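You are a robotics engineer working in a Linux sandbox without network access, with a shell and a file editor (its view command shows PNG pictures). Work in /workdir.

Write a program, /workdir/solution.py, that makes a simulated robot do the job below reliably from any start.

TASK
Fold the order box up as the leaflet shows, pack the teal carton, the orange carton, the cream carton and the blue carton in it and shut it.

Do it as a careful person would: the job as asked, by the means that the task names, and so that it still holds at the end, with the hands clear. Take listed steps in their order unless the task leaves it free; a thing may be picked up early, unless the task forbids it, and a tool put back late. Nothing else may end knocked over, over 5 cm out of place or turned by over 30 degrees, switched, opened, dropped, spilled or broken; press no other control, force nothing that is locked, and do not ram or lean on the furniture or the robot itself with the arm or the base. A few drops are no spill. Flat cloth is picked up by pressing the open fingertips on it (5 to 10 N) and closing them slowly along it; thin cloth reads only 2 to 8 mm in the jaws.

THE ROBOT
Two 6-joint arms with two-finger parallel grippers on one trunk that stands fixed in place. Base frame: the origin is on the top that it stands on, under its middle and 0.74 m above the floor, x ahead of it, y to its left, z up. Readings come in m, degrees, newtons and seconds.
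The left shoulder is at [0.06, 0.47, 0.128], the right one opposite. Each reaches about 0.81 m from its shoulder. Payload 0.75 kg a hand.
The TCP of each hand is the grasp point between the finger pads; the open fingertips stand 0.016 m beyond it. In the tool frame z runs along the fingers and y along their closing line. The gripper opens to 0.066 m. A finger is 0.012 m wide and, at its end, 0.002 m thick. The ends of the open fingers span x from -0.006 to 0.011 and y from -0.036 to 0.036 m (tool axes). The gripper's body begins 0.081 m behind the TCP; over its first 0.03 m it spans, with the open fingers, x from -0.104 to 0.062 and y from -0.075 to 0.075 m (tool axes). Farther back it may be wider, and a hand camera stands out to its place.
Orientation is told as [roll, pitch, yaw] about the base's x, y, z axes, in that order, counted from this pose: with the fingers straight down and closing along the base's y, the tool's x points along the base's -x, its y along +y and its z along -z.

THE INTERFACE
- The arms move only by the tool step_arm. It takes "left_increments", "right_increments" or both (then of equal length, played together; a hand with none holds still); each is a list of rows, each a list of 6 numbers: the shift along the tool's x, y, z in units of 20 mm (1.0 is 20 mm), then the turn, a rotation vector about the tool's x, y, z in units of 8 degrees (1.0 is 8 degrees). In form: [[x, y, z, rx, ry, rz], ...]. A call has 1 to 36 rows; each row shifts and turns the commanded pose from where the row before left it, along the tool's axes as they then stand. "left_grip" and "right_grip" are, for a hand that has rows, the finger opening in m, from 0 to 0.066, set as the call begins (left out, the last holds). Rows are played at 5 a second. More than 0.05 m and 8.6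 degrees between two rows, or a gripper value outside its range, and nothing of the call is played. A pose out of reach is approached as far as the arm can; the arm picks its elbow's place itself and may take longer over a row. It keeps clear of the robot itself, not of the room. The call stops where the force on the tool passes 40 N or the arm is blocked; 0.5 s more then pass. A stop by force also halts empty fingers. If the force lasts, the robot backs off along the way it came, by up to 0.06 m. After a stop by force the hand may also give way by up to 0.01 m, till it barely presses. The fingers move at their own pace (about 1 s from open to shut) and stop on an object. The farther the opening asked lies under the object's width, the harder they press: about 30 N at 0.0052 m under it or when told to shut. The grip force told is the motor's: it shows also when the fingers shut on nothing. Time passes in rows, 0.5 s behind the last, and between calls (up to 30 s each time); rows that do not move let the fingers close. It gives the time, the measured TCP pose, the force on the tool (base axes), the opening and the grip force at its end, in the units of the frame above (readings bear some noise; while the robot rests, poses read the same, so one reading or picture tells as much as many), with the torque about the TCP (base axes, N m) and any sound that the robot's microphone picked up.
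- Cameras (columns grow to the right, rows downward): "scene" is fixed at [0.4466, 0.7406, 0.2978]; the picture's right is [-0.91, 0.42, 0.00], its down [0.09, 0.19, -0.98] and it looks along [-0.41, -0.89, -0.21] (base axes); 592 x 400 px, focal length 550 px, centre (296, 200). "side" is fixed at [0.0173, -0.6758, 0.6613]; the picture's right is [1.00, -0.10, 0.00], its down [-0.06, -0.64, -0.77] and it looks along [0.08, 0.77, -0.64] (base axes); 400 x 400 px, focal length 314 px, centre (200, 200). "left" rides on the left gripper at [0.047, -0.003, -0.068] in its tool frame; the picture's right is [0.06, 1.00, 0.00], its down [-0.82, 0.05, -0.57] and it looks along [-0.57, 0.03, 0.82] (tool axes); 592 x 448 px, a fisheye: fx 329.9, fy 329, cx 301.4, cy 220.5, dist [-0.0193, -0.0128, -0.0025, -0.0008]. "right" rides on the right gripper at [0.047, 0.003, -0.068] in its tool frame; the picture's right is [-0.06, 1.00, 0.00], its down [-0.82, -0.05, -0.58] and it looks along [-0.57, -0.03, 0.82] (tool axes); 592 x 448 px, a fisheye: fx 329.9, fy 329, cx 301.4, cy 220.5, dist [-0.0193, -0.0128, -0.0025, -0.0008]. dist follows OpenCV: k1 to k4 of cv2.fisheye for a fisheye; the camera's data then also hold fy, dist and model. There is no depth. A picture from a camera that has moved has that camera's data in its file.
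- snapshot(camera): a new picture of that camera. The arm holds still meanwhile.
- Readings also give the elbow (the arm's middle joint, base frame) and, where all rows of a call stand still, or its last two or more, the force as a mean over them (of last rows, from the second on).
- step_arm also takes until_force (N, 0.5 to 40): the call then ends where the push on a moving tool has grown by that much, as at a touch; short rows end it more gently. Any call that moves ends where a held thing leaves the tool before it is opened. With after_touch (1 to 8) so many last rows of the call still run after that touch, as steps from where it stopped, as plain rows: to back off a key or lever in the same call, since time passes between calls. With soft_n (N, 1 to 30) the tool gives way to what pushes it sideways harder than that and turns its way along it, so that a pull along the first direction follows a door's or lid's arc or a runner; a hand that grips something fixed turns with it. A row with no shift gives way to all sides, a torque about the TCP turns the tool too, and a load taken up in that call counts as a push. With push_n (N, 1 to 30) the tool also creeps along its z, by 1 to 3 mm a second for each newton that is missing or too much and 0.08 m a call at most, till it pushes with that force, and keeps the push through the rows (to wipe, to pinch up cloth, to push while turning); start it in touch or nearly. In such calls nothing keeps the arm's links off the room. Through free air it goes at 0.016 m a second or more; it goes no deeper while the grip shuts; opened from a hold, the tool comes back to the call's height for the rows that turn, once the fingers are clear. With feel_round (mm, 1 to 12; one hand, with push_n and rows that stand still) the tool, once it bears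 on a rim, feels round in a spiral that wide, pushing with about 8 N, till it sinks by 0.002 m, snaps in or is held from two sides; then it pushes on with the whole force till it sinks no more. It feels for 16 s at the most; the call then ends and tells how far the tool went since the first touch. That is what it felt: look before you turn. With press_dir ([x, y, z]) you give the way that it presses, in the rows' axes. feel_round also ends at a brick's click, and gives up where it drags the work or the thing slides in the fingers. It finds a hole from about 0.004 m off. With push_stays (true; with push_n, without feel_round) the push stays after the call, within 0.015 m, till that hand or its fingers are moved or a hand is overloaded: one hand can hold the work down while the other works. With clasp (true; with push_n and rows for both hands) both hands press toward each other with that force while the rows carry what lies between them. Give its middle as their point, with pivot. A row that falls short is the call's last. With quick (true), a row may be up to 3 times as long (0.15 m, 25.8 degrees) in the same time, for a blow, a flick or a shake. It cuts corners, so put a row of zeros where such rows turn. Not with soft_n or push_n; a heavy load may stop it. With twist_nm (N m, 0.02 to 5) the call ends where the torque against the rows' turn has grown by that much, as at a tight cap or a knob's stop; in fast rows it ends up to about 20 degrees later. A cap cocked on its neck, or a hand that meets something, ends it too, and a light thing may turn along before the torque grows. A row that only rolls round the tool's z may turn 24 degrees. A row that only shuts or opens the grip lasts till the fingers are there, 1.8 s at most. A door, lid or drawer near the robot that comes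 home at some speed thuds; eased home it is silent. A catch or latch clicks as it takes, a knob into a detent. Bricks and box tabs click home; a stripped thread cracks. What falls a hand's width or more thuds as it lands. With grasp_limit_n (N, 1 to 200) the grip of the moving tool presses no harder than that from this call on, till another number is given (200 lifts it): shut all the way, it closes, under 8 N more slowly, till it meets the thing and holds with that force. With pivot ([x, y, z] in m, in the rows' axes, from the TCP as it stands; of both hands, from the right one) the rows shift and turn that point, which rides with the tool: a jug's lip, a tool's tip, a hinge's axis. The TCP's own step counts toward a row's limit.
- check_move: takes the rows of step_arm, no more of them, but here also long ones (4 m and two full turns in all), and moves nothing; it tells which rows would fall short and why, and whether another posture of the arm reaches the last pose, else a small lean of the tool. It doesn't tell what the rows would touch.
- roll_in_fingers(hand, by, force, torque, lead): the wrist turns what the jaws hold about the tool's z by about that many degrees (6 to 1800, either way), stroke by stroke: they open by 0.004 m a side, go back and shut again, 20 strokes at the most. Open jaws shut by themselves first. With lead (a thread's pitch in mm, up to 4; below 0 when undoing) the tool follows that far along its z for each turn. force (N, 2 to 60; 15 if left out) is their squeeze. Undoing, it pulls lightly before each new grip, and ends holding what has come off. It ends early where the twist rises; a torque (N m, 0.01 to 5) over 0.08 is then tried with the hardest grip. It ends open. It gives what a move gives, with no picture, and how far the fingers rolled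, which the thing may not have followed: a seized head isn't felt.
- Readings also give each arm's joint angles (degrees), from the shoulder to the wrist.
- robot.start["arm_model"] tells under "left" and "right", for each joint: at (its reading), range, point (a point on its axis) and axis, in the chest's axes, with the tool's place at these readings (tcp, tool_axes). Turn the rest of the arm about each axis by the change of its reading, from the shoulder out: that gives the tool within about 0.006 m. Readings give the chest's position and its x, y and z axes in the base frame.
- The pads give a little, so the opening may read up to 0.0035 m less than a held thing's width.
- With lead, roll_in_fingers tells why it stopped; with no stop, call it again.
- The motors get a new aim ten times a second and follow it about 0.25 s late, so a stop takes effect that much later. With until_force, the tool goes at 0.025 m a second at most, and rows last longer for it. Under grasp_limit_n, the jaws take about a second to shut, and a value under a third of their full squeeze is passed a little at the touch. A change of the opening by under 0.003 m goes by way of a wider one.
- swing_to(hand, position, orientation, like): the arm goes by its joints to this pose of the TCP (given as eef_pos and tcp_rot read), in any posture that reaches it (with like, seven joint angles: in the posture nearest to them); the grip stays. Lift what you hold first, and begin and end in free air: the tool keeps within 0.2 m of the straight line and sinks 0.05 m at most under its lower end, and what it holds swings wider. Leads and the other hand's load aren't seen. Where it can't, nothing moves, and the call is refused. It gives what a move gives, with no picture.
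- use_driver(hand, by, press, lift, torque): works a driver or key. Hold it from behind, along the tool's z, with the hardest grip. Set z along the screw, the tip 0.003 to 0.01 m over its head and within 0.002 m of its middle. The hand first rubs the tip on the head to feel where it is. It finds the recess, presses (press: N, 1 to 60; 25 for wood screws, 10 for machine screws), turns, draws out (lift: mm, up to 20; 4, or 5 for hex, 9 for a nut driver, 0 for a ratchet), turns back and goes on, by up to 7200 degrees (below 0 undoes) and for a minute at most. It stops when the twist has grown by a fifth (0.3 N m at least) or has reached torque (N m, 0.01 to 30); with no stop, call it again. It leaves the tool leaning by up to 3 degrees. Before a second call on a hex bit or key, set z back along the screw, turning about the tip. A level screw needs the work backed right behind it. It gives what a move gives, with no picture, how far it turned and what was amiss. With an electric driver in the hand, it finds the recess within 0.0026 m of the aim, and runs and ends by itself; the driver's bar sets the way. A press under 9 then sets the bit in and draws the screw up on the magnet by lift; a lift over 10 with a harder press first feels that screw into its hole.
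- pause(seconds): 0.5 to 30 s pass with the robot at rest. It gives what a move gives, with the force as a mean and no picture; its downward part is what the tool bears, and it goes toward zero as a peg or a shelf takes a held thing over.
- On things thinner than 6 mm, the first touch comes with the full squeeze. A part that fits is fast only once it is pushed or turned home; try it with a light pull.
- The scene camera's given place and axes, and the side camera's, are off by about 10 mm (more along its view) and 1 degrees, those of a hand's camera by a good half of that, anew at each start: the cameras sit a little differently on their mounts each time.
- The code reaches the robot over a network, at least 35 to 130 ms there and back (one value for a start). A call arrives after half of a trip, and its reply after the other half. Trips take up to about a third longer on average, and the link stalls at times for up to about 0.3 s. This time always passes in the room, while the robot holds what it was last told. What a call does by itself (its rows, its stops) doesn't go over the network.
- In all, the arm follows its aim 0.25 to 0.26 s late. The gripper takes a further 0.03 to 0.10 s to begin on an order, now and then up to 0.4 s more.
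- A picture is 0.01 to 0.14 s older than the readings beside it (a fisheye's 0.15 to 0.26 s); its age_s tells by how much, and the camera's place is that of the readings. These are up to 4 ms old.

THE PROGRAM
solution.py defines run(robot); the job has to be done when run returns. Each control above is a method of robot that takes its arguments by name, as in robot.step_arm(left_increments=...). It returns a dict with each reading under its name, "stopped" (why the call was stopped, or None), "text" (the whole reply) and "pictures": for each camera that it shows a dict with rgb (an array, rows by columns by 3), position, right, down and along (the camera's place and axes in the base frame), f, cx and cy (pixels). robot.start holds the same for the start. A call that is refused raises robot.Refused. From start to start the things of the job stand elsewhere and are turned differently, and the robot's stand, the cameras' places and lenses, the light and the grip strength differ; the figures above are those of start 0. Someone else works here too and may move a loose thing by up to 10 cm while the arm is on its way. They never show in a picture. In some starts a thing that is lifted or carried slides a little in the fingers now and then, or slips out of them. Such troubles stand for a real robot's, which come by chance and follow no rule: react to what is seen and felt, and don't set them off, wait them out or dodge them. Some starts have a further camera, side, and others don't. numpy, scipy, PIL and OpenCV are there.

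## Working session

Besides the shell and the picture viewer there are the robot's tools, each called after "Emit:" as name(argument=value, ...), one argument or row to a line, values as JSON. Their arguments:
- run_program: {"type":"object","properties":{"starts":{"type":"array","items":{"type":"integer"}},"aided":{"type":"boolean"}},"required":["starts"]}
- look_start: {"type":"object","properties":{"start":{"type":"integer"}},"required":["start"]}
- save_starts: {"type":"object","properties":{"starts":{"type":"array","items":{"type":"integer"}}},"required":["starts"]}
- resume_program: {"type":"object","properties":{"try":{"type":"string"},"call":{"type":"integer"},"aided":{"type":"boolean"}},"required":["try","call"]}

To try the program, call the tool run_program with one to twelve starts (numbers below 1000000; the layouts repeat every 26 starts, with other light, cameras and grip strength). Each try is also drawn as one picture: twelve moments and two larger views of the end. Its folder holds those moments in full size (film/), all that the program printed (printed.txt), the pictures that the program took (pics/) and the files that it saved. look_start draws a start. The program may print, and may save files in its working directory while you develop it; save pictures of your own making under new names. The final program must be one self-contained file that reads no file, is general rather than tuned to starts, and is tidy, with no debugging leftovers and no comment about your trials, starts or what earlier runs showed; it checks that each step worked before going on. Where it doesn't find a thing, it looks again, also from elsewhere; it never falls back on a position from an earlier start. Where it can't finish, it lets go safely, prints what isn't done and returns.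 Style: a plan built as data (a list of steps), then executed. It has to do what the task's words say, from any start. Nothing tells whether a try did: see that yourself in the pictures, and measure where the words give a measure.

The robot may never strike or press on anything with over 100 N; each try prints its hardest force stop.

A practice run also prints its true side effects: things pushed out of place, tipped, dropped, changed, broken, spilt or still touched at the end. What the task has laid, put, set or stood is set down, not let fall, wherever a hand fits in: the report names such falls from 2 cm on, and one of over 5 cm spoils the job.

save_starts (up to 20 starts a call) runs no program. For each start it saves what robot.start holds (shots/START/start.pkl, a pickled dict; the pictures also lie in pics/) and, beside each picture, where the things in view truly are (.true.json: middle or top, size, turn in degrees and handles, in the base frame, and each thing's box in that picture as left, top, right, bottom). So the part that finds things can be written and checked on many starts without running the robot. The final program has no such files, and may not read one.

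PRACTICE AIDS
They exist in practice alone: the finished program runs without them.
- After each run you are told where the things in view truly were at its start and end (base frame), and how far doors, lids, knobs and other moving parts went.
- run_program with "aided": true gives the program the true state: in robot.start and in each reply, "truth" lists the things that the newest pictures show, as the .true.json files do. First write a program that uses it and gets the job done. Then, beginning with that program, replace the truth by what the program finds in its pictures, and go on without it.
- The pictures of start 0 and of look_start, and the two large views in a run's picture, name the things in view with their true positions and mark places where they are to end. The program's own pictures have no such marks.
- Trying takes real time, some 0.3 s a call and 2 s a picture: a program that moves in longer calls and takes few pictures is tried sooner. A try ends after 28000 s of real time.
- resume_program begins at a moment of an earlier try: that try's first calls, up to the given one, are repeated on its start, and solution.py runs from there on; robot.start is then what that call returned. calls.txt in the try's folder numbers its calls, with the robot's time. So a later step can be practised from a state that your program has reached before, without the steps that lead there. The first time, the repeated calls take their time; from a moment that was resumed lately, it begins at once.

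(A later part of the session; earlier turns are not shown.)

```bash
cd /workdir; ls; ls dev; wc -l dev/*.py
```

```text
dev
pics
runs
shots
solution.py
start0
tmp
__pycache__
cam0.py
coll.py
cover.py
devlib.py
fake.py
hand.py
kin.py
layouts.py
lib0.py
mont.py
p1_base.py
p2_arm.py
p3_box.py
p4_vision.py
p5_room.py
p6_ways.py
p7_job.py
plot.py
search.py
station.py
survey0.py
tops.py
x_fold.py
   13 dev/cam0.py
   47 dev/coll.py
   11 dev/cover.py
   75 dev/devlib.py
   41 dev/fake.py
   17 dev/hand.py
   25 dev/kin.py
   26 dev/layouts.py
   55 dev/lib0.py
   13 dev/mont.py
  105 dev/p1_base.py
  235 dev/p2_arm.py
   72 dev/p3_box.py
  183 dev/p4_vision.py
  110 dev/p5_room.py
  176 dev/p6_ways.py
  349 dev/p7_job.py
   10 dev/plot.py
   94 dev/search.py
   36 dev/station.py
   27 dev/survey0.py
   18 dev/tops.py
   75 dev/x_fold.py
 1813 total
```

```bash
cd /workdir; cat dev/p1_base.py dev/p2_arm.py dev/p3_box.py
```

```text
import numpy as np
import cv2
from scipy.ndimage import gaussian_filter, map_coordinates
from scipy.optimize import least_squares
from scipy.spatial import cKDTree
from scipy.spatial.transform import Rotation

HANDS = ("left", "right")
DOWN = np.diag([-1.0, 1.0, -1.0])
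UP = np.array([0.0, 0.0, 1.0])
TIP = np.array([0.0038, 0.0, 0.016])  # middle of the fingertips, in the tool frame
OPEN = 0.066


class Trouble(Exception):
    """A step that cannot be finished."""


# ---------------------------------------------------------------- geometry

def turn(axis, angle):
    """Rotation matrix about a unit axis; the angle is in radians."""
    x, y, z = axis
    c, s = np.cos(angle), np.sin(angle)
    d = 1 - c
    return np.array([[c + x * x * d, x * y * d - z * s, x * z * d + y * s],
                     [x * y * d + z * s, c + y * y * d, y * z * d - x * s],
                     [x * z * d - y * s, y * z * d + x * s, c + z * z * d]])


def rot_x(degrees):
    return turn((1, 0, 0), np.radians(degrees))


def rot_y(degrees):
    return turn((0, 1, 0), np.radians(degrees))


def rot_z(degrees):
    return turn((0, 0, 1), np.radians(degrees))


def exp_rot(vector):
    angle = np.sqrt(vector @ vector)
    return turn(vector / angle, angle) if angle > 1e-12 else np.eye(3)


def log_rot(matrix):
    skew = np.array([matrix[2, 1] - matrix[1, 2], matrix[0, 2] - matrix[2, 0], matrix[1, 0] - matrix[0, 1]]) / 2
    sine, cosine = np.sqrt(skew @ skew), (np.trace(matrix) - 1) / 2
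    if cosine < -0.9:
        return Rotation.from_matrix(matrix).as_rotvec()
    return skew * (np.arctan2(sine, cosine) / sine if sine > 1e-12 else 1.0)


def nearest_rotation(matrix):
    u, _, v = np.linalg.svd(matrix)
    return u @ v


def wrap(degrees, period=360.0):
    return (degrees + period / 2) % period - period / 2


def hand_rot(heading, lean=0.0, spin=0.0):
    """Tool axes: the fingers lean from straight down toward the heading, then spin about themselves."""
    return rot_z(heading) @ rot_y(-lean) @ DOWN @ rot_z(spin)


class Pose:
    """A place p with axes R; as the aim of a hand, also the force that the hand is to exert there."""

    def __init__(self, p, R=np.eye(3), push=(0, 0, 0)):
        self.p, self.R, self.push = np.asarray(p, float), R, np.asarray(push, float)

    def __matmul__(self, other):
        if isinstance(other, Pose):
            return Pose(self.p + self.R @ other.p, self.R @ other.R, self.R @ other.push)
        return np.asarray(other, float) @ self.R.T + self.p

    def inv(self):
        return Pose(-self.R.T @ self.p, self.R.T)

    def shifted(self, by):
        return Pose(self.p + by, self.R, self.push)

    def pressing(self, newtons):
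        return Pose(self.p, self.R, -newtons * UP)

    def toward(self, other, part):
        return Pose(self.p + (other.p - self.p) * part, self.R @ exp_rot(log_rot(self.R.T @ other.R) * part),
                    self.push + (other.push - self.push) * part)

    def gap(self, other):
        """Distance in m and angle in degrees."""
        return np.linalg.norm(other.p - self.p), np.degrees(np.linalg.norm(log_rot(self.R.T @ other.R)))

    @property
    def yaw(self):
        return np.degrees(np.arctan2(self.R[1, 0], self.R[0, 0]))


def on_table(x, y, yaw):
    return Pose([x, y, 0.0], rot_z(yaw))


# ---------------------------------------------------------------- arms

JOINTS = [0, 1, 3, 4, 5, 6]  # the third reading is no joint
UPPER_ARM, FOREARM, HAND_LENGTH, CRANK = 0.3059, 0.3, 0.2, np.radians(11.24)


class Arm:
    """One arm: its chain of joints, where it truly is for given readings, and how it trails its command."""

    def __init__(self, name, start):
        model, chest = start["arm_model"][name], np.array(start["chest position"])
        self.name = name
        self.at = np.radians(np.array(model["at"])[JOINTS])
        self.points = np.array(model["point"])[JOINTS] + chest
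        self.axes = np.array(model["axis"])[JOINTS]
        self.axes /= np.linalg.norm(self.axes, axis=1)[:, None]
        self.limits = np.radians(np.array(model["range"])[JOINTS]) + np.radians([2.5, -2.5])
        self.rest = Pose(np.array(model["tcp"]) + chest, nearest_rotation(np.array(model["tool_axes"]).T))
        self.shoulder = self.chain(np.zeros(6))[2][1]
        side = 1 if name == "left" else -1
        self.nominal_mount = Pose([0.047, -0.003 * side, -0.068], rot_z(90 - 3.4 * side) @ rot_x(-35.1))
        self.errors = np.zeros(len(ERROR_SPREAD))
        self.trailing = []
        self.friction, self.bias = FRICTION.copy(), np.zeros(6)
        self.way = np.zeros(6)
        self.read(start)
        self.resync()

    def chain(self, q):
        """Tool pose, joint axes and joint points for joint angles q."""
        R, t, axes, points = np.eye(3), np.zeros(3), np.empty((6, 3)), np.empty((6, 3))
        for i in range(6):
            axes[i], points[i] = R @ self.axes[i], R @ self.points[i] + t
            R = R @ turn(self.axes[i], q[i] - self.at[i])
            t = points[i] - R @ self.points[i]
        return Pose(t, R) @ self.rest, axes, points

    def weight_torque(self, q):
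        """Rough torque of the arm's own weight about each joint."""
        tool, axes, points = self.chain(q)
        masses = [(1.0, (points[1] + points[2]) / 2, 1), (0.8, (points[2] + points[4]) / 2, 3),
                  (0.9, (points[4] + tool.p) / 2 - 0.01 * tool.R[:, 0], 5)]
        torque = np.zeros(6)
        for mass, centre, last in masses:
            lever = centre - points[:last + 1]
            torque[:last + 1] += 9.8 * mass * (lever[:, 0] * axes[:last + 1, 1] - lever[:, 1] * axes[:last + 1, 0])
        return torque

    def deviation(self, torque, way, errors):
        """How far the true joint angles lie from their readings: offset, flex and play."""
        loaded = np.tanh(torque / PLAY_TORQUE)
        return errors[:6] + errors[12:18] * torque + errors[18:24] * (loaded - way * (1 - loaded ** 2))

    def mount(self, errors=None):
        errors = self.errors if errors is None else errors
        return Pose(self.nominal_mount.p + errors[6:9], exp_rot(errors[9:12]) @ self.nominal_mount.R)

    def true_tool(self, q, way):
        return self.chain(q + self.deviation(self.weight_torque(q), way, self.errors))[0]

    def solve(self, tool, q):
        """Joint angles near q that put the chain's tool at a pose, and what is left over."""
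        q = q.copy()
        for _ in range(40):
            now, axes, points = self.chain(q)
            miss = np.r_[tool.p - now.p, 0.2 * log_rot(tool.R @ now.R.T)]
            if np.abs(miss).max() < 2e-6:
                break
            jac = np.vstack([np.cross(axes, now.p - points).T, 0.2 * axes.T])
            step = np.linalg.solve(jac.T @ jac + 1e-6 * np.eye(6), jac.T @ miss)
            q += step * min(1.0, 0.3 / np.abs(step).max())
        return q, np.linalg.norm(miss)

    def joints_for(self, tip, q, way):
        """Readings at which the fingertips truly stand at a pose."""
        off = self.deviation(self.weight_torque(q), way, self.errors)
        true, miss = self.solve(tip @ Pose(-TIP), q + off)
        q = true - self.deviation(self.weight_torque(true), way, self.errors)
        if miss > 1e-3 or np.any(q < self.limits[:, 0]) or np.any(q > self.limits[:, 1]):
            raise Trouble(f"the {self.name} arm does not reach {np.round(tip.p, 3)} (joints {np.degrees(q).round()})")
        return q

    def postures(self, tips):
        """Rough joint angles along fingertip poses, for the better of the two wrist flips, and their margin in degrees."""
        sign, rows = self.axes[0, 2], []
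        for tip in tips:
            wrist = tip @ (-TIP - [0, 0, HAND_LENGTH]) - self.shoulder
            out = np.hypot(wrist[0], wrist[1])
            bend = np.arccos(np.clip((wrist @ wrist - UPPER_ARM ** 2 - FOREARM ** 2) / (2 * UPPER_ARM * FOREARM), -1, 1))
            lift = np.arctan2(out, wrist[2]) - np.arctan2(FOREARM * np.sin(bend), UPPER_ARM + FOREARM * np.cos(bend))
            heading = np.arctan2(wrist[1], wrist[0])
            M = (turn(UP, heading) @ turn((0, 1, 0), lift + bend)).T @ tip.R
            rows.append([sign * heading, lift - CRANK, bend + CRANK, sign * np.arctan2(M[1, 2], M[0, 2]),
                         np.arccos(np.clip(M[2, 2], -1, 1)), sign * np.arctan2(M[2, 1], -M[2, 0])])
        best = (-np.inf, None)
        for flip in (0, 1):
            q = np.array(rows) * [1, 1, 1, 1, 1 - 2 * flip, 1] + np.pi * flip * np.array([0, 0, 0, 1, 0, 1])
            q = np.unwrap(wrap(q, 2 * np.pi), axis=0)
            margin = np.degrees(min((q - self.limits[:, 0]).min(), (self.limits[:, 1] - q).min(),
                                    np.abs(q[:, 4]).min() - 0.1, (q[:, 2].min() - CRANK) / 2 - 0.1))
            best = max(best, (min(margin, 25) - np.abs(q[:, 3]).max(), q), key=lambda pair: pair[0])
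        return best[1], best[0] + np.abs(best[1][:, 3]).max()

    def read(self, reply):
        name = self.name
        self.reading = Pose(reply[name + "_eef_pos"],
                            Rotation.from_euler("xyz", reply[name + "_tcp_rot"], degrees=True).as_matrix() @ DOWN)
        self.angles = reply[name + "_joint angles"]
        q = np.radians(np.array(self.angles)[JOINTS])
        self.q = (q + self.solve(self.reading, q)[0]) / 2
        self.force = np.array(reply[name + "_wrist_force"])
        self.width = reply[name + "_grip_width"]
        self.squeeze = reply[name + "_grasp_force"]

    def resync(self):
        """Takes the measured pose as the commanded one."""
        self.command, self.q_command, self.q_goal = self.reading, self.q.copy(), self.q.copy()
        self.goal = self.tip

    @property
    def tip(self):
        return self.true_tool(self.q, self.way) @ Pose(TIP)

    @property
    def camera(self):
        return self.true_tool(self.q, self.way) @ self.mount()

    def effort(self, tip, q):
        """How far the soft joints have to be led on for the fingertips to exert their push."""
        _, axes, points = self.chain(q)
        return np.cross(axes, tip.p - points) @ tip.push / STIFFNESS

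    def commands_for(self, tips):
        """Joint commands that lead the fingertips through poses, ahead by the friction and the sag."""
        q, way, anchor, plan = self.q_goal, self.way, self.q_goal + self.effort(self.goal, self.q_goal), []
        for tip in tips:
            q = self.joints_for(tip, q, way)
            led = q + self.effort(tip, q)
            moved = np.abs(led - anchor) > np.radians(0.12)
            way, anchor = np.where(moved, np.sign(led - anchor), way), np.where(moved, led, anchor)
            plan.append((tip, q, way, led + self.friction * way - SAG * self.weight_torque(q) + self.bias))
        return plan

    def learn_trailing(self):
        """Refits friction and bias from how far the arm came to rest behind its command in free air."""
        self.trailing.append((self.way.copy(), self.q_command - self.q + SAG * self.weight_torque(self.q)))
        way, behind = (np.array(column) for column in zip(*self.trailing))
        for i in range(6):
            rows = np.vstack([np.c_[way[:, i], np.ones(len(way))], np.diag([2.0, 1.0])])
            self.friction[i], self.bias[i] = np.linalg.lstsq(rows, np.r_[behind[:, i], 2 * FRICTION[i], 0], rcond=None)[0]


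FRICTION = np.radians([0.33, 0.48, 0.5, 0.15, 0.15, 0.3])
SAG = np.radians([0.0, 0.08, 0.11, 0.3, 0.0, 0.0])  # per N m
STIFFNESS = np.array([250.0, 250.0, 240.0, 80.0, 80.0, 40.0])  # N m per radian
PLAY_TORQUE = np.array([0.3, 0.3, 0.3, 0.08, 0.1, 0.03])
ERROR_SPREAD = np.r_[np.radians([1.0, 1.0, 1.0, 2.0, 2.0, 2.0]), [0.005] * 3, np.radians([0.7] * 3),
                     np.radians([0.01, 0.08, 0.15, 0.6, 0.5, 0.1]), np.radians([0.2, 0.05, 0.05, 0.3, 0.3, 0.3])]


class Rig:
    """Both arms, moved through true fingertip poses."""

    def __init__(self, robot):
        self.robot = robot
        self.arms = {name: Arm(name, robot.start) for name in HANDS}

    def take(self, reply):
        for arm in self.arms.values():
            arm.read(reply)
        return reply

    def move(self, paths, grip=None, pace=0.02, swing=6.0, wait=0, **options):
        """Leads each arm in paths through its list of poses, in step."""
        tips = {arm: [] for arm in paths}
        last = {arm: arm.goal for arm in paths}
        for i in range(max(len(path) for path in paths.values())):
            aims = {arm: path[min(i, len(path) - 1)] for arm, path in paths.items()}
            gaps = np.array([[*last[arm].gap(aims[arm]), np.linalg.norm(aims[arm].push - last[arm].push)] for arm in paths])
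            count = max(1, int(np.ceil((gaps / [pace, swing, 6.5]).max() - 1e-6)))
            for arm in paths:
                tips[arm] += [last[arm].toward(aims[arm], k / count) for k in range(1, count + 1)]
            last = aims
        plans = {arm: arm.commands_for(tips[arm] + [last[arm]] * wait) for arm in paths}
        for first in range(0, len(next(iter(plans.values()))), 36):
            self.play({arm: plan[first:first + 36] for arm, plan in plans.items()}, grip or {}, options)

    def play(self, plans, grip, options):
        call = dict(options)
        for arm, plan in plans.items():
            rows = []
            for arm.goal, arm.q_goal, arm.way, arm.q_command in plan:
                aim = arm.chain(arm.q_command)[0]
                step = arm.command.inv() @ aim
                rows.append([float(x) for x in np.r_[step.p / 0.02, np.degrees(log_rot(step.R)) / 8]])
                arm.command = aim
            call[arm.name + "_increments"] = rows
            if arm in grip:
                call[arm.name + "_grip"] = float(grip[arm])
        reply = self.take(self.robot.step_arm(**call))
        if reply["stopped"] or "out of reach" in reply["text"]:
            for arm in self.arms.values() if reply["stopped"] else plans:
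                arm.resync()
            raise Trouble(f"a move was cut short: {reply['stopped'] or 'out of reach'}")
        for arm in plans:
            if np.abs(arm.q - arm.q_goal).max() > 0.2:
                arm.q_goal = arm.joints_for(arm.goal, arm.q, arm.way)

    def sync(self, arm):
        """Makes the commanded pose a known one. The arm has to be in free air."""
        aim = arm.chain(arm.q - SAG * arm.weight_torque(arm.q))[0]
        angles = Rotation.from_matrix(aim.R @ DOWN).as_euler("xyz", degrees=True)
        self.take(self.robot.swing_to(hand=arm.name, position=aim.p.tolist(), orientation=angles.tolist(), like=list(arm.angles)))
        arm.resync()
        arm.command = aim

    def swing(self, arm, tip, q):
        """Goes through free air by the joints to a fingertip pose, in the posture nearest to q."""
        q = arm.joints_for(tip, q, arm.way)
        way = np.where(np.abs(q - arm.q) > 0.02, np.sign(q - arm.q), arm.way)
        command = q + arm.friction * way - SAG * arm.weight_torque(q) + arm.bias
        aim = arm.chain(command)[0]
        angles = Rotation.from_matrix(aim.R @ DOWN).as_euler("xyz", degrees=True)
        reply = self.take(self.robot.swing_to(hand=arm.name, position=aim.p.tolist(), orientation=angles.tolist(),
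                                              like=np.insert(np.degrees(command), 2, 0).tolist()))
        if reply["stopped"] or np.abs(arm.q - q).max() > 0.2:
            for each in self.arms.values():
                each.resync()
            raise Trouble(f"the {arm.name} arm did not arrive")
        arm.goal, arm.q_goal, arm.way, arm.command, arm.q_command = tip, q, way, aim, command

    def picture(self, camera):
        return self.robot.snapshot(camera=camera)["pictures"][camera]


# ---------------------------------------------------------------- the box
# Box frame: the origin lies under the middle of the floor, u (x) runs to the box's right, v (y) toward its lid.

CARD = 0.003
HALF_WIDTH, HALF_DEPTH, WALL = 0.0965, 0.0715, 0.048


def mirrored(half):
    return half + [(-u, v) for u, v in half[::-1]]


def make_panels():
    """name: (parent, point on the crease, axis that folds it up, outline counter-clockwise), lying flat, in m."""
    panels = {
        "floor": (None, (0, 0), (1, 0), mirrored([(96.5, -71.5), (96.5, 71.5)])),
        "front": ("floor", (0, -71.5), (-1, 0), mirrored([(97, -119.6), (97, -71.5)])),
        "top": ("front", (0, -119.6), (-1, 0), mirrored([(94.3, -126.6), (94.3, -119.6)])),
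        "inner": ("top", (0, -126.6), (-1, 0), mirrored(
            [(37, -172.6), (38, -175.8), (69, -175.8), (70, -172.6), (90.8, -172.6), (94, -126.6)])),
        "back": ("floor", (0, 71.5), (1, 0), mirrored([(96.5, 71.5), (96.5, 119.6)])),
        "lid": ("back", (0, 119.6), (1, 0), mirrored([(92.2, 119.6), (92.2, 252.7)])),
        "flap": ("lid", (0, 252.7), (1, 0), mirrored([(86.8, 252.7), (75.5, 292.3)])),
    }
    right = {
        "side": ("floor", (96.5, 0), (0, -1), [(96.5, -68.3), (144.5, -68.3), (144.5, 68.3), (96.5, 68.3)]),
        "front ear": ("side", (0, -68.3), (-1, 0),
                      [(99.8, -128.4), (132.5, -128.4), (142.6, -108.3), (142.6, -68.3), (99.8, -68.3)]),
        "back ear": ("side", (0, 68.3), (1, 0),
                     [(99.6, 68.3), (142.6, 68.3), (142.6, 104), (132.4, 123.8), (99.6, 123.8)]),
        "wing": ("lid", (92.2, 0), (0, -1),
                 [(92.2, 126), (100, 127.5), (108, 133), (120, 146), (132, 169.5), (132, 230), (92.2, 245.8)]),
    }
    for name, (parent, point, axis, outline) in right.items():
        for side, sign in (("right ", 1), ("left ", -1)):
            panels[side + name] = (side + parent if parent == "side" else parent, (point[0] * sign, point[1]),
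                                   (axis[0], axis[1] * sign), [(u * sign, v) for u, v in outline[::sign]])
    return {name: (parent, np.r_[np.array(point) / 1000, CARD / 2], np.r_[axis, 0.0], np.array(outline) / 1000)
            for name, (parent, point, axis, outline) in panels.items()}


PANELS = make_panels()
SLOTS = [np.array([(a, -67), (a, -62.7), (b, -62.7), (b, -67)]) / 1000 for a, b in ((35.8, 71.5), (-71.5, -35.8))]


def panel_poses(angles):
    """Where each panel's flat outline goes when the creases stand at these angles (degrees; 0 if left out)."""
    poses = {}
    for name, (parent, point, axis, _) in PANELS.items():
        R = turn(axis, np.radians(angles.get(name, 0.0)))
        poses[name] = (poses[parent] if parent else Pose([0, 0, 0])) @ Pose(point - R @ point, R)
    return poses


def cut_edges():
    """Points along the cut edges: panel number, place on the flat sheet, outward normal."""
    rows = []
    for number, (name, (parent, point, axis, outline)) in enumerate(PANELS.items()):
        creases = [(point, axis)] * bool(parent) + [(p, a) for up, p, a, _ in PANELS.values() if up == name]
        for ring in [outline] + (SLOTS if name == "floor" else []):
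            for a, b in zip(ring, np.roll(ring, -1, axis=0)):
                length = np.linalg.norm(b - a)
                along = (b - a) / length
                if any(abs((a - p[:2]) @ [x[1], -x[0]]) + abs((b - p[:2]) @ [x[1], -x[0]]) < 1e-4 for p, x in creases):
                    continue
                rows += [(number, *(a + along * t), along[1], -along[0]) for t in np.arange(0.003, length - 0.002, 0.003)]
    rows = np.array(rows)
    return rows[:, 0].astype(int), rows[:, 1:3], rows[:, 3:5]


EDGE_PANEL, EDGE_PLACE, EDGE_NORMAL = cut_edges()
```

```bash
cd /workdir; cat dev/p4_vision.py dev/p5_room.py
```

```text
# ---------------------------------------------------------------- seeing

class View:
    """A picture of a hand camera, with the readings of its arm."""

    def __init__(self, picture, arm):
        self.arm, self.q, self.way, self.width = arm, arm.q.copy(), arm.way.copy(), arm.width
        self.torque = arm.weight_torque(self.q)
        self.rgb = np.asarray(picture["rgb"]).astype(np.float32)
        self.focal, self.centre = np.array([picture["f"], picture["fy"]]), np.array([picture["cx"], picture["cy"]])
        self.dist = np.asarray(picture["dist"], float)
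        self.grey = gaussian_filter(self.rgb.mean(axis=2), 0.6)
        self.white = float(np.percentile(self.rgb.min(axis=2), 92))
        dark = gaussian_filter(self.rgb.max(axis=2), 1.0) < max(45.0, 0.36 * self.white)
        dark = cv2.morphologyEx(dark.astype(np.uint8), cv2.MORPH_OPEN, np.ones((15, 15), np.uint8))
        self.blocked = cv2.dilate(dark, np.ones((11, 11), np.uint8))  # by the fingers or the lens's rim

    def camera(self, errors=None):
        arm = self.arm
        errors = arm.errors if errors is None else errors
        return arm.chain(self.q + arm.deviation(self.torque, self.way, errors))[0] @ arm.mount(errors)

    def pixels(self, points):
        """Pixels of points in the camera's frame."""
        off = np.hypot(points[..., 0], points[..., 1]) + 1e-12
        angle = np.arctan2(off, points[..., 2])
        square, k = np.minimum(angle, 1.2) ** 2, self.dist
        radius = angle * (1 + square * (k[0] + square * (k[1] + square * (k[2] + square * k[3]))))
        return self.centre + self.focal * points[..., :2] * (radius / off)[..., None]

    def rays(self, pixels):
        lens = np.array([[self.focal[0], 0, self.centre[0]], [0, self.focal[1], self.centre[1]], [0, 0, 1]])
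        flat = cv2.fisheye.undistortPoints(np.asarray(pixels, float).reshape(-1, 1, 2), lens, self.dist).reshape(-1, 2)
        return np.c_[flat, np.ones(len(flat))]

    @staticmethod
    def sample(image, pixels, outside=np.nan, order=1):
        return map_coordinates(image, [pixels[..., 1], pixels[..., 0]], order=order, cval=outside)

    def from_above(self, grid):
        """Colours seen at the places of a grid in the base frame, and where there is a free view."""
        pixels = self.pixels(self.camera().inv() @ grid).astype(np.float32)
        colours = cv2.remap(self.rgb, pixels[..., 0], pixels[..., 1], cv2.INTER_LINEAR)
        return colours, self.sample(self.blocked, pixels, outside=1, order=0) == 0


def finger_corners(view, side):
    """The two corners of one open fingertip (side -1: at the picture's left), in pixels."""
    light = gaussian_filter(view.rgb.max(axis=2), 0.7)
    roll = rot_z(3.4 if view.arm.name == "left" else -3.4)[:2, :2]
    shape = np.array([[60 * side, 26], [0, 0], [-4 * side, 29], [20 * side, 88]]) @ roll.T

    def along_edges(shape):
        rows = []
        for i in range(3):
            length = np.linalg.norm(shape[i + 1] - shape[i])
            way = (shape[i + 1] - shape[i]) / length
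            rows += [(*(shape[i] + way * t), -side * way[1], side * way[0], i) for t in np.arange(5, length - 4, 2.0)]
        rows = np.array(rows)
        return rows[:, :2], rows[:, 2:4], rows[:, 4]

    points, normals, _ = along_edges(shape)
    shifts = np.stack(np.meshgrid(np.arange(-60, 61, 2) + 301 + side * 118, np.arange(96, 230, 2)), -1).reshape(-1, 1, 2)
    outer, inner = (np.log(view.sample(light, shifts + points + k * normals, 0) + 15) for k in (3, -3))
    score = np.minimum(outer - inner, 0.6).mean(axis=1)
    if score.max() < 0.45:
        return None
    shape = shape + shifts[score.argmax(), 0]
    reach = np.arange(-6, 6.1, 0.25)
    for _ in range(2):
        points, normals, edge = along_edges(shape)
        profile = view.sample(light, points[:, None] + normals[:, None] * reach[:, None], 0)
        found = points + normals * reach[2:-2][(profile[:, 4:] - profile[:, :-4]).argmax(axis=1)][:, None]
        lines = [cv2.fitLine(found[edge == i].astype(np.float32), cv2.DIST_HUBER, 0.3, 0.01, 0.01).ravel() for i in range(3)]
        for i, (a, b) in enumerate(zip(lines, lines[1:]), 1):
            shape[i] = a[2:] + a[:2] * np.linalg.lstsq(np.array([a[:2], -b[:2]]).T, b[2:] - a[2:], rcond=None)[0][0]
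        for i, line in ((0, lines[0]), (3, lines[2])):
            shape[i] = line[2:] + line[:2] * ((shape[i] - line[2:]) @ line[:2])
    return shape[1:3]


def fingertips_in_camera(view):
    """The middle of the open fingertips in the camera's frame, or None."""
    corners = [finger_corners(view, side) for side in (-1, 1)]
    if corners[0] is None or corners[1] is None:
        return None
    across, middles = view.arm.nominal_mount.R[1] * view.width, []
    for a, b in zip(view.rays(corners[0]), view.rays(corners[1])):
        depth = np.linalg.lstsq(np.array([-a, b]).T, across, rcond=None)[0]
        middles.append((a * depth[0] + b * depth[1]) / 2)
    return np.mean(middles, axis=0) if abs(np.linalg.norm(middles[0] - middles[1]) - 0.0104) < 0.001 else None


def find_blank(views):
    """Rough pose of the flat blank: where its outline best covers what is white on the table."""
    cell = 0.004
    xs, ys = np.arange(-0.45, 0.75, cell), np.arange(-0.6, 0.6, cell)
    grid = np.stack([*np.meshgrid(xs, ys), np.full((len(ys), len(xs)), CARD)], -1)
    votes = np.zeros(grid.shape[:2], np.float32)
    for view in views:
        colours, free = view.from_above(grid)
        least = colours.min(axis=2)
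        near = np.linalg.norm(grid - view.camera().p, axis=2) < 0.7
        white = np.percentile(least[free & near], 93)
        votes += (free & near) * np.where((least > 0.68 * white) & (least > 0.75 * colours.max(axis=2)), 1, -1)
    votes, best, half = np.clip(votes, -1, 1).astype(np.float32), (-np.inf, None), 82
    for yaw in np.arange(-180, 180, 3.0):
        mask = np.zeros((2 * half + 1,) * 2, np.uint8)
        for *_, outline in PANELS.values():
            cv2.fillPoly(mask, [np.round((outline @ rot_z(yaw)[:2, :2].T / cell + half) * 8).astype(np.int32)], 1, shift=3)
        template = 2.0 * mask - cv2.dilate(mask, np.ones((13, 13), np.uint8))
        score = cv2.matchTemplate(votes, template.astype(np.float32), cv2.TM_CCORR) / np.abs(template).sum()
        row, column = np.unravel_index(score.argmax(), score.shape)
        if score.max() > best[0]:
            best = (score.max(), on_table(xs[column + half], ys[row + half], yaw))
    return best[1] if best[0] > 0.4 else None


def fit_flat(view, box, searches=(24, 14, 8, 4, 3)):
    """Pose of the camera in the frame of the flat blank and its information matrix; None if the edges do not fit."""
    points = np.c_[EDGE_PLACE, np.full(len(EDGE_PLACE), CARD)]
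    outward = np.c_[EDGE_NORMAL, np.zeros(len(points))]
    along = np.cross(UP, outward)
    camera = box.inv() @ view.camera()
    for search in searches:
        seen = camera.inv()
        pixels = view.pixels(seen @ points)
        normal = (view.pixels(seen @ (points + along * 1e-4)) - pixels)[:, ::-1] * [1, -1]
        normal *= np.sign(((view.pixels(seen @ (points + outward * 1e-4)) - pixels) * normal).sum(axis=1))[:, None]
        normal /= np.linalg.norm(normal, axis=1)[:, None] + 1e-12
        reach = np.arange(-search - 1, search + 1.1, 0.25)
        profile = view.sample(view.grey, pixels[:, None] + normal[:, None] * reach[:, None])
        drop = np.nan_to_num(profile[:, :-8] - profile[:, 8:])
        best = drop.argmax(axis=1)
        found = pixels + normal * reach[4:-4][best][:, None]
        free = view.sample(view.blocked, pixels, outside=1, order=0) == 0
        use = free & (view.sample(view.blocked, found, outside=1, order=0) == 0) & (drop.max(axis=1) > 0.08 * view.white)
        use &= (best > 0) & (best < drop.shape[1] - 1)
        if use.sum() < 60:
            return None

        def nudged(x):
            return Pose(camera.p + x[:3], exp_rot(x[3:]) @ camera.R)

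        def misses(x):
            return np.r_[((view.pixels(nudged(x).inv() @ points[use]) - found[use]) * normal[use]).sum(axis=1),
                         x * search * [20, 20, 20, 5, 5, 5]]

        fit = least_squares(misses, np.zeros(6), loss="cauchy", f_scale=search * 0.15, x_scale=0.01, max_nfev=15)
        camera = nudged(fit.x)
    view.share = (np.abs(fit.fun[:-6]) < 0.8).sum() / free.sum()
    return (camera, fit.jac.T @ fit.jac) if view.share > 0.55 else None


def calibrate(arms, sightings, tips, boxes):
    """Fits the arms' errors and the poses of the blank to sightings: (view, number of the pose, camera, information)."""
    count = len(ERROR_SPREAD)
    floor = np.diag(np.r_[[0.0005] * 3, np.radians([0.12] * 3)] ** 2)
    weights = [np.linalg.cholesky(np.linalg.inv(0.5 * np.linalg.inv(info) + floor)).T for *_, info in sightings]

    def unpack(x):
        errors = {arm: x[i * count:(i + 1) * count] * ERROR_SPREAD for i, arm in enumerate(arms)}
        moves = x[len(arms) * count:].reshape(-1, 3)
        return errors, [on_table(*(np.r_[box.p[:2], box.yaw] + move * [0.01, 0.01, 2])) for box, move in zip(boxes, moves)]

    def misses(x):
        errors, poses = unpack(x)
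        rows = [x[:len(arms) * count]]
        for (view, number, camera, _), weight in zip(sightings, weights):
            model = poses[number].inv() @ view.camera(errors[view.arm])
            rows.append(weight @ np.r_[model.p - camera.p, log_rot(model.R @ camera.R.T)])
        rows += [(arm.mount(errors[arm]) @ tips[arm] - TIP - [0, 0, 0.0003]) / 0.0004 for arm in arms if arm in tips]
        return np.concatenate(rows)

    first = np.r_[np.concatenate([arm.errors / ERROR_SPREAD for arm in arms]), np.zeros(3 * len(boxes))]
    fit = least_squares(misses, first, loss="soft_l1", f_scale=2.0, max_nfev=8, diff_step=None)
    errors, poses = unpack(fit.x)
    for arm in arms:
        arm.errors = errors[arm]
        arm.goal = arm.true_tool(arm.q_goal, arm.way) @ Pose(TIP)
    return poses, fit.fun[len(arms) * count:][:6 * len(sightings)].reshape(-1, 6)



# ---------------------------------------------------------------- room to move

def shell(low, high, heights, top_low=None, top_high=None):
    """Points on a tapered block of the hand; mm, across the fingertip frame and up from the fingertips."""
    points = []
    for part in np.linspace(0, 1, (heights[1] - heights[0]) // 10 + 2):
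        a, b = (np.add(foot, np.subtract(top or foot, foot) * part) for foot, top in ((low, top_low), (high, top_high)))
        xs, ys = (np.linspace(a[i], b[i], int((b[i] - a[i]) / 14) + 2) for i in (0, 1))
        points += [(x, y, -np.interp(part, [0, 1], heights)) for x in xs for y in ys
                   if part in (0, 1) or x in xs[[0, -1]] or y in ys[[0, -1]]]
    return np.array(points) / 1000


FINGER = np.vstack([shell((-8, 0.5), (7, 4.5), (7, 65), (-32, 6), (23, 27)), shell((-32, 6), (23, 27), (65, 90), (-22, 8), (15, 27))])
BODY = np.vstack([shell((-30, -75), (16, 75), (90, 117)), shell((-45, -16), (28, 16), (100, 150)),
                  shell((-127, -27), (-45, 27), (110, 157)), shell((15, -11), (60, 11), (80, 110)),
                  shell((-33, -33), (33, 33), (150, 245))])
FINGERS = 2 * len(FINGER)
RODS = [((0, 0, 0), (0, 0, 0.08), 0.046), ((0, 0, 0.09), (-0.2, 0, 0.59), 0.022),  # the mast
        ((0.06, 0.47, -0.06), (0.06, 0.47, -0.05), 0.13), ((0.06, -0.47, -0.06), (0.06, -0.47, -0.05), 0.13),  # the feet
        ((0.06, 0.47, 0), (0.06, 0.47, 0.13), 0.06), ((0.06, -0.47, 0), (0.06, -0.47, 0.13), 0.06)]
ROOMY, TIGHT = 0.02, 0.004


def arm_points(arm, q, tip, width):
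    """Points on the fingers, on the hand's body and on the forearm, in this order."""
    finger = FINGER + [0, width / 2, 0]
    _, axes, joints = arm.chain(q)
    ring = 0.033 * np.array([turn(axes[3], angle) @ axes[2] for angle in np.arange(0, 6, 0.7)])
    forearm = np.linspace(joints[2], joints[4], 16)[:, None] + ring
    return np.vstack([tip @ np.vstack([finger, finger * [1, -1, 1], BODY]), forearm.reshape(-1, 3)])


def gap_to_rod(points, a, b, radius):
    along = np.subtract(b, a)
    off = points - a
    off -= np.clip(off @ along / (along @ along), 0, 1)[:, None] * along
    return np.sqrt((off * off).sum(axis=1).min()) - radius


def gaps_to_block(points, pose, low, high):
    inside = (points - pose.p) @ pose.R
    off = np.maximum(np.maximum(low - inside, inside - high), 0)
    return np.sqrt((off * off).sum(axis=1))


def gap_between(points, others):
    return min(cKDTree(others).query(points, distance_upper_bound=2 * ROOMY)[0].min(), 2 * ROOMY)


def panel_blocks(box, angles):
    return {name: (box @ pose, np.r_[PANELS[name][3].min(axis=0), 0], np.r_[PANELS[name][3].max(axis=0), CARD])
            for name, pose in panel_poses(angles).items()}


class Reach:
    """One way for an arm to do a job: the fingertip poses that mark it (box frame), the opening and a style."""

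    def __init__(self, arm, poses, width, cost=0.0, **style):
        self.arm, self.poses, self.width, self.cost, self.room = arm, poses, width, cost, None
        self.__dict__.update(style)

    def rate(self, box, blocks, states, touched):
        """Finds the postures and the least room, in m. The box passes through states while the hand does its job."""
        tips = [box @ pose for pose in self.poses]
        self.q, degrees = self.arm.postures(tips)
        self.room, self.why = degrees / 1000, "joints"
        if self.room > TIGHT:
            self.points = [arm_points(self.arm, q, tip, self.width) for q, tip in zip(self.q, tips)]
            points = np.vstack(self.points)
            gaps = [(gap_to_rod(points, *rod), "robot") for rod in RODS]
            gaps += [(2 * gaps_to_block(points, *block).min(), name) for name, block in blocks.items()]
            gaps += [(min(part[FINGERS:, 2].min() for part in self.points), "table")]
            for i in range(max(len(states), len(tips))):
                points = self.points[min(i, len(tips) - 1)]
                for name, block in states[min(i, len(states) - 1)].items():
                    off = gaps_to_block(points, *block)
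                    gaps.append((2 * off[FINGERS:].min(), name))
                    if name not in touched:
                        gaps.append((4 * off[:FINGERS].min(), name))
            self.room, self.why = min(gaps + [(self.room, self.why)])
        return self.room


def best_pair(box, blocks, first, second):
    """The two reaches, of different arms, that leave the most room at the least cost. Each side: reaches, states, touched."""
    sides = [(sorted(reaches, key=lambda reach: reach.cost), [panel_blocks(box, angles) for angles in states], touched)
             for reaches, states, touched in (first, second)]

    def room_of(reach, side):
        return min(ROOMY, reach.rate(box, blocks, *sides[side][1:]) if reach.room is None else reach.room)

    best = (-np.inf, None)
    for a in sides[0][0]:
        if ROOMY - a.cost > best[0] and room_of(a, 0) > TIGHT:
            tree = cKDTree(np.vstack(a.points))
            for b in sides[1][0]:
                least = max(best[0] + a.cost + b.cost + 0.001, TIGHT)
                if room_of(a, 0) <= least:
                    break
                if b.arm is not a.arm and room_of(b, 1) > least:
                    between = tree.query(np.vstack(b.points), distance_upper_bound=ROOMY + 0.006)[0].min() - 0.006
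                    room = min(room_of(a, 0), room_of(b, 1), between)
                    if room > least:
                        best = (room - a.cost - b.cost, (a, b))
    if best[1] is None:
        raise Trouble("there is no room for both hands")
    return best[1]
```

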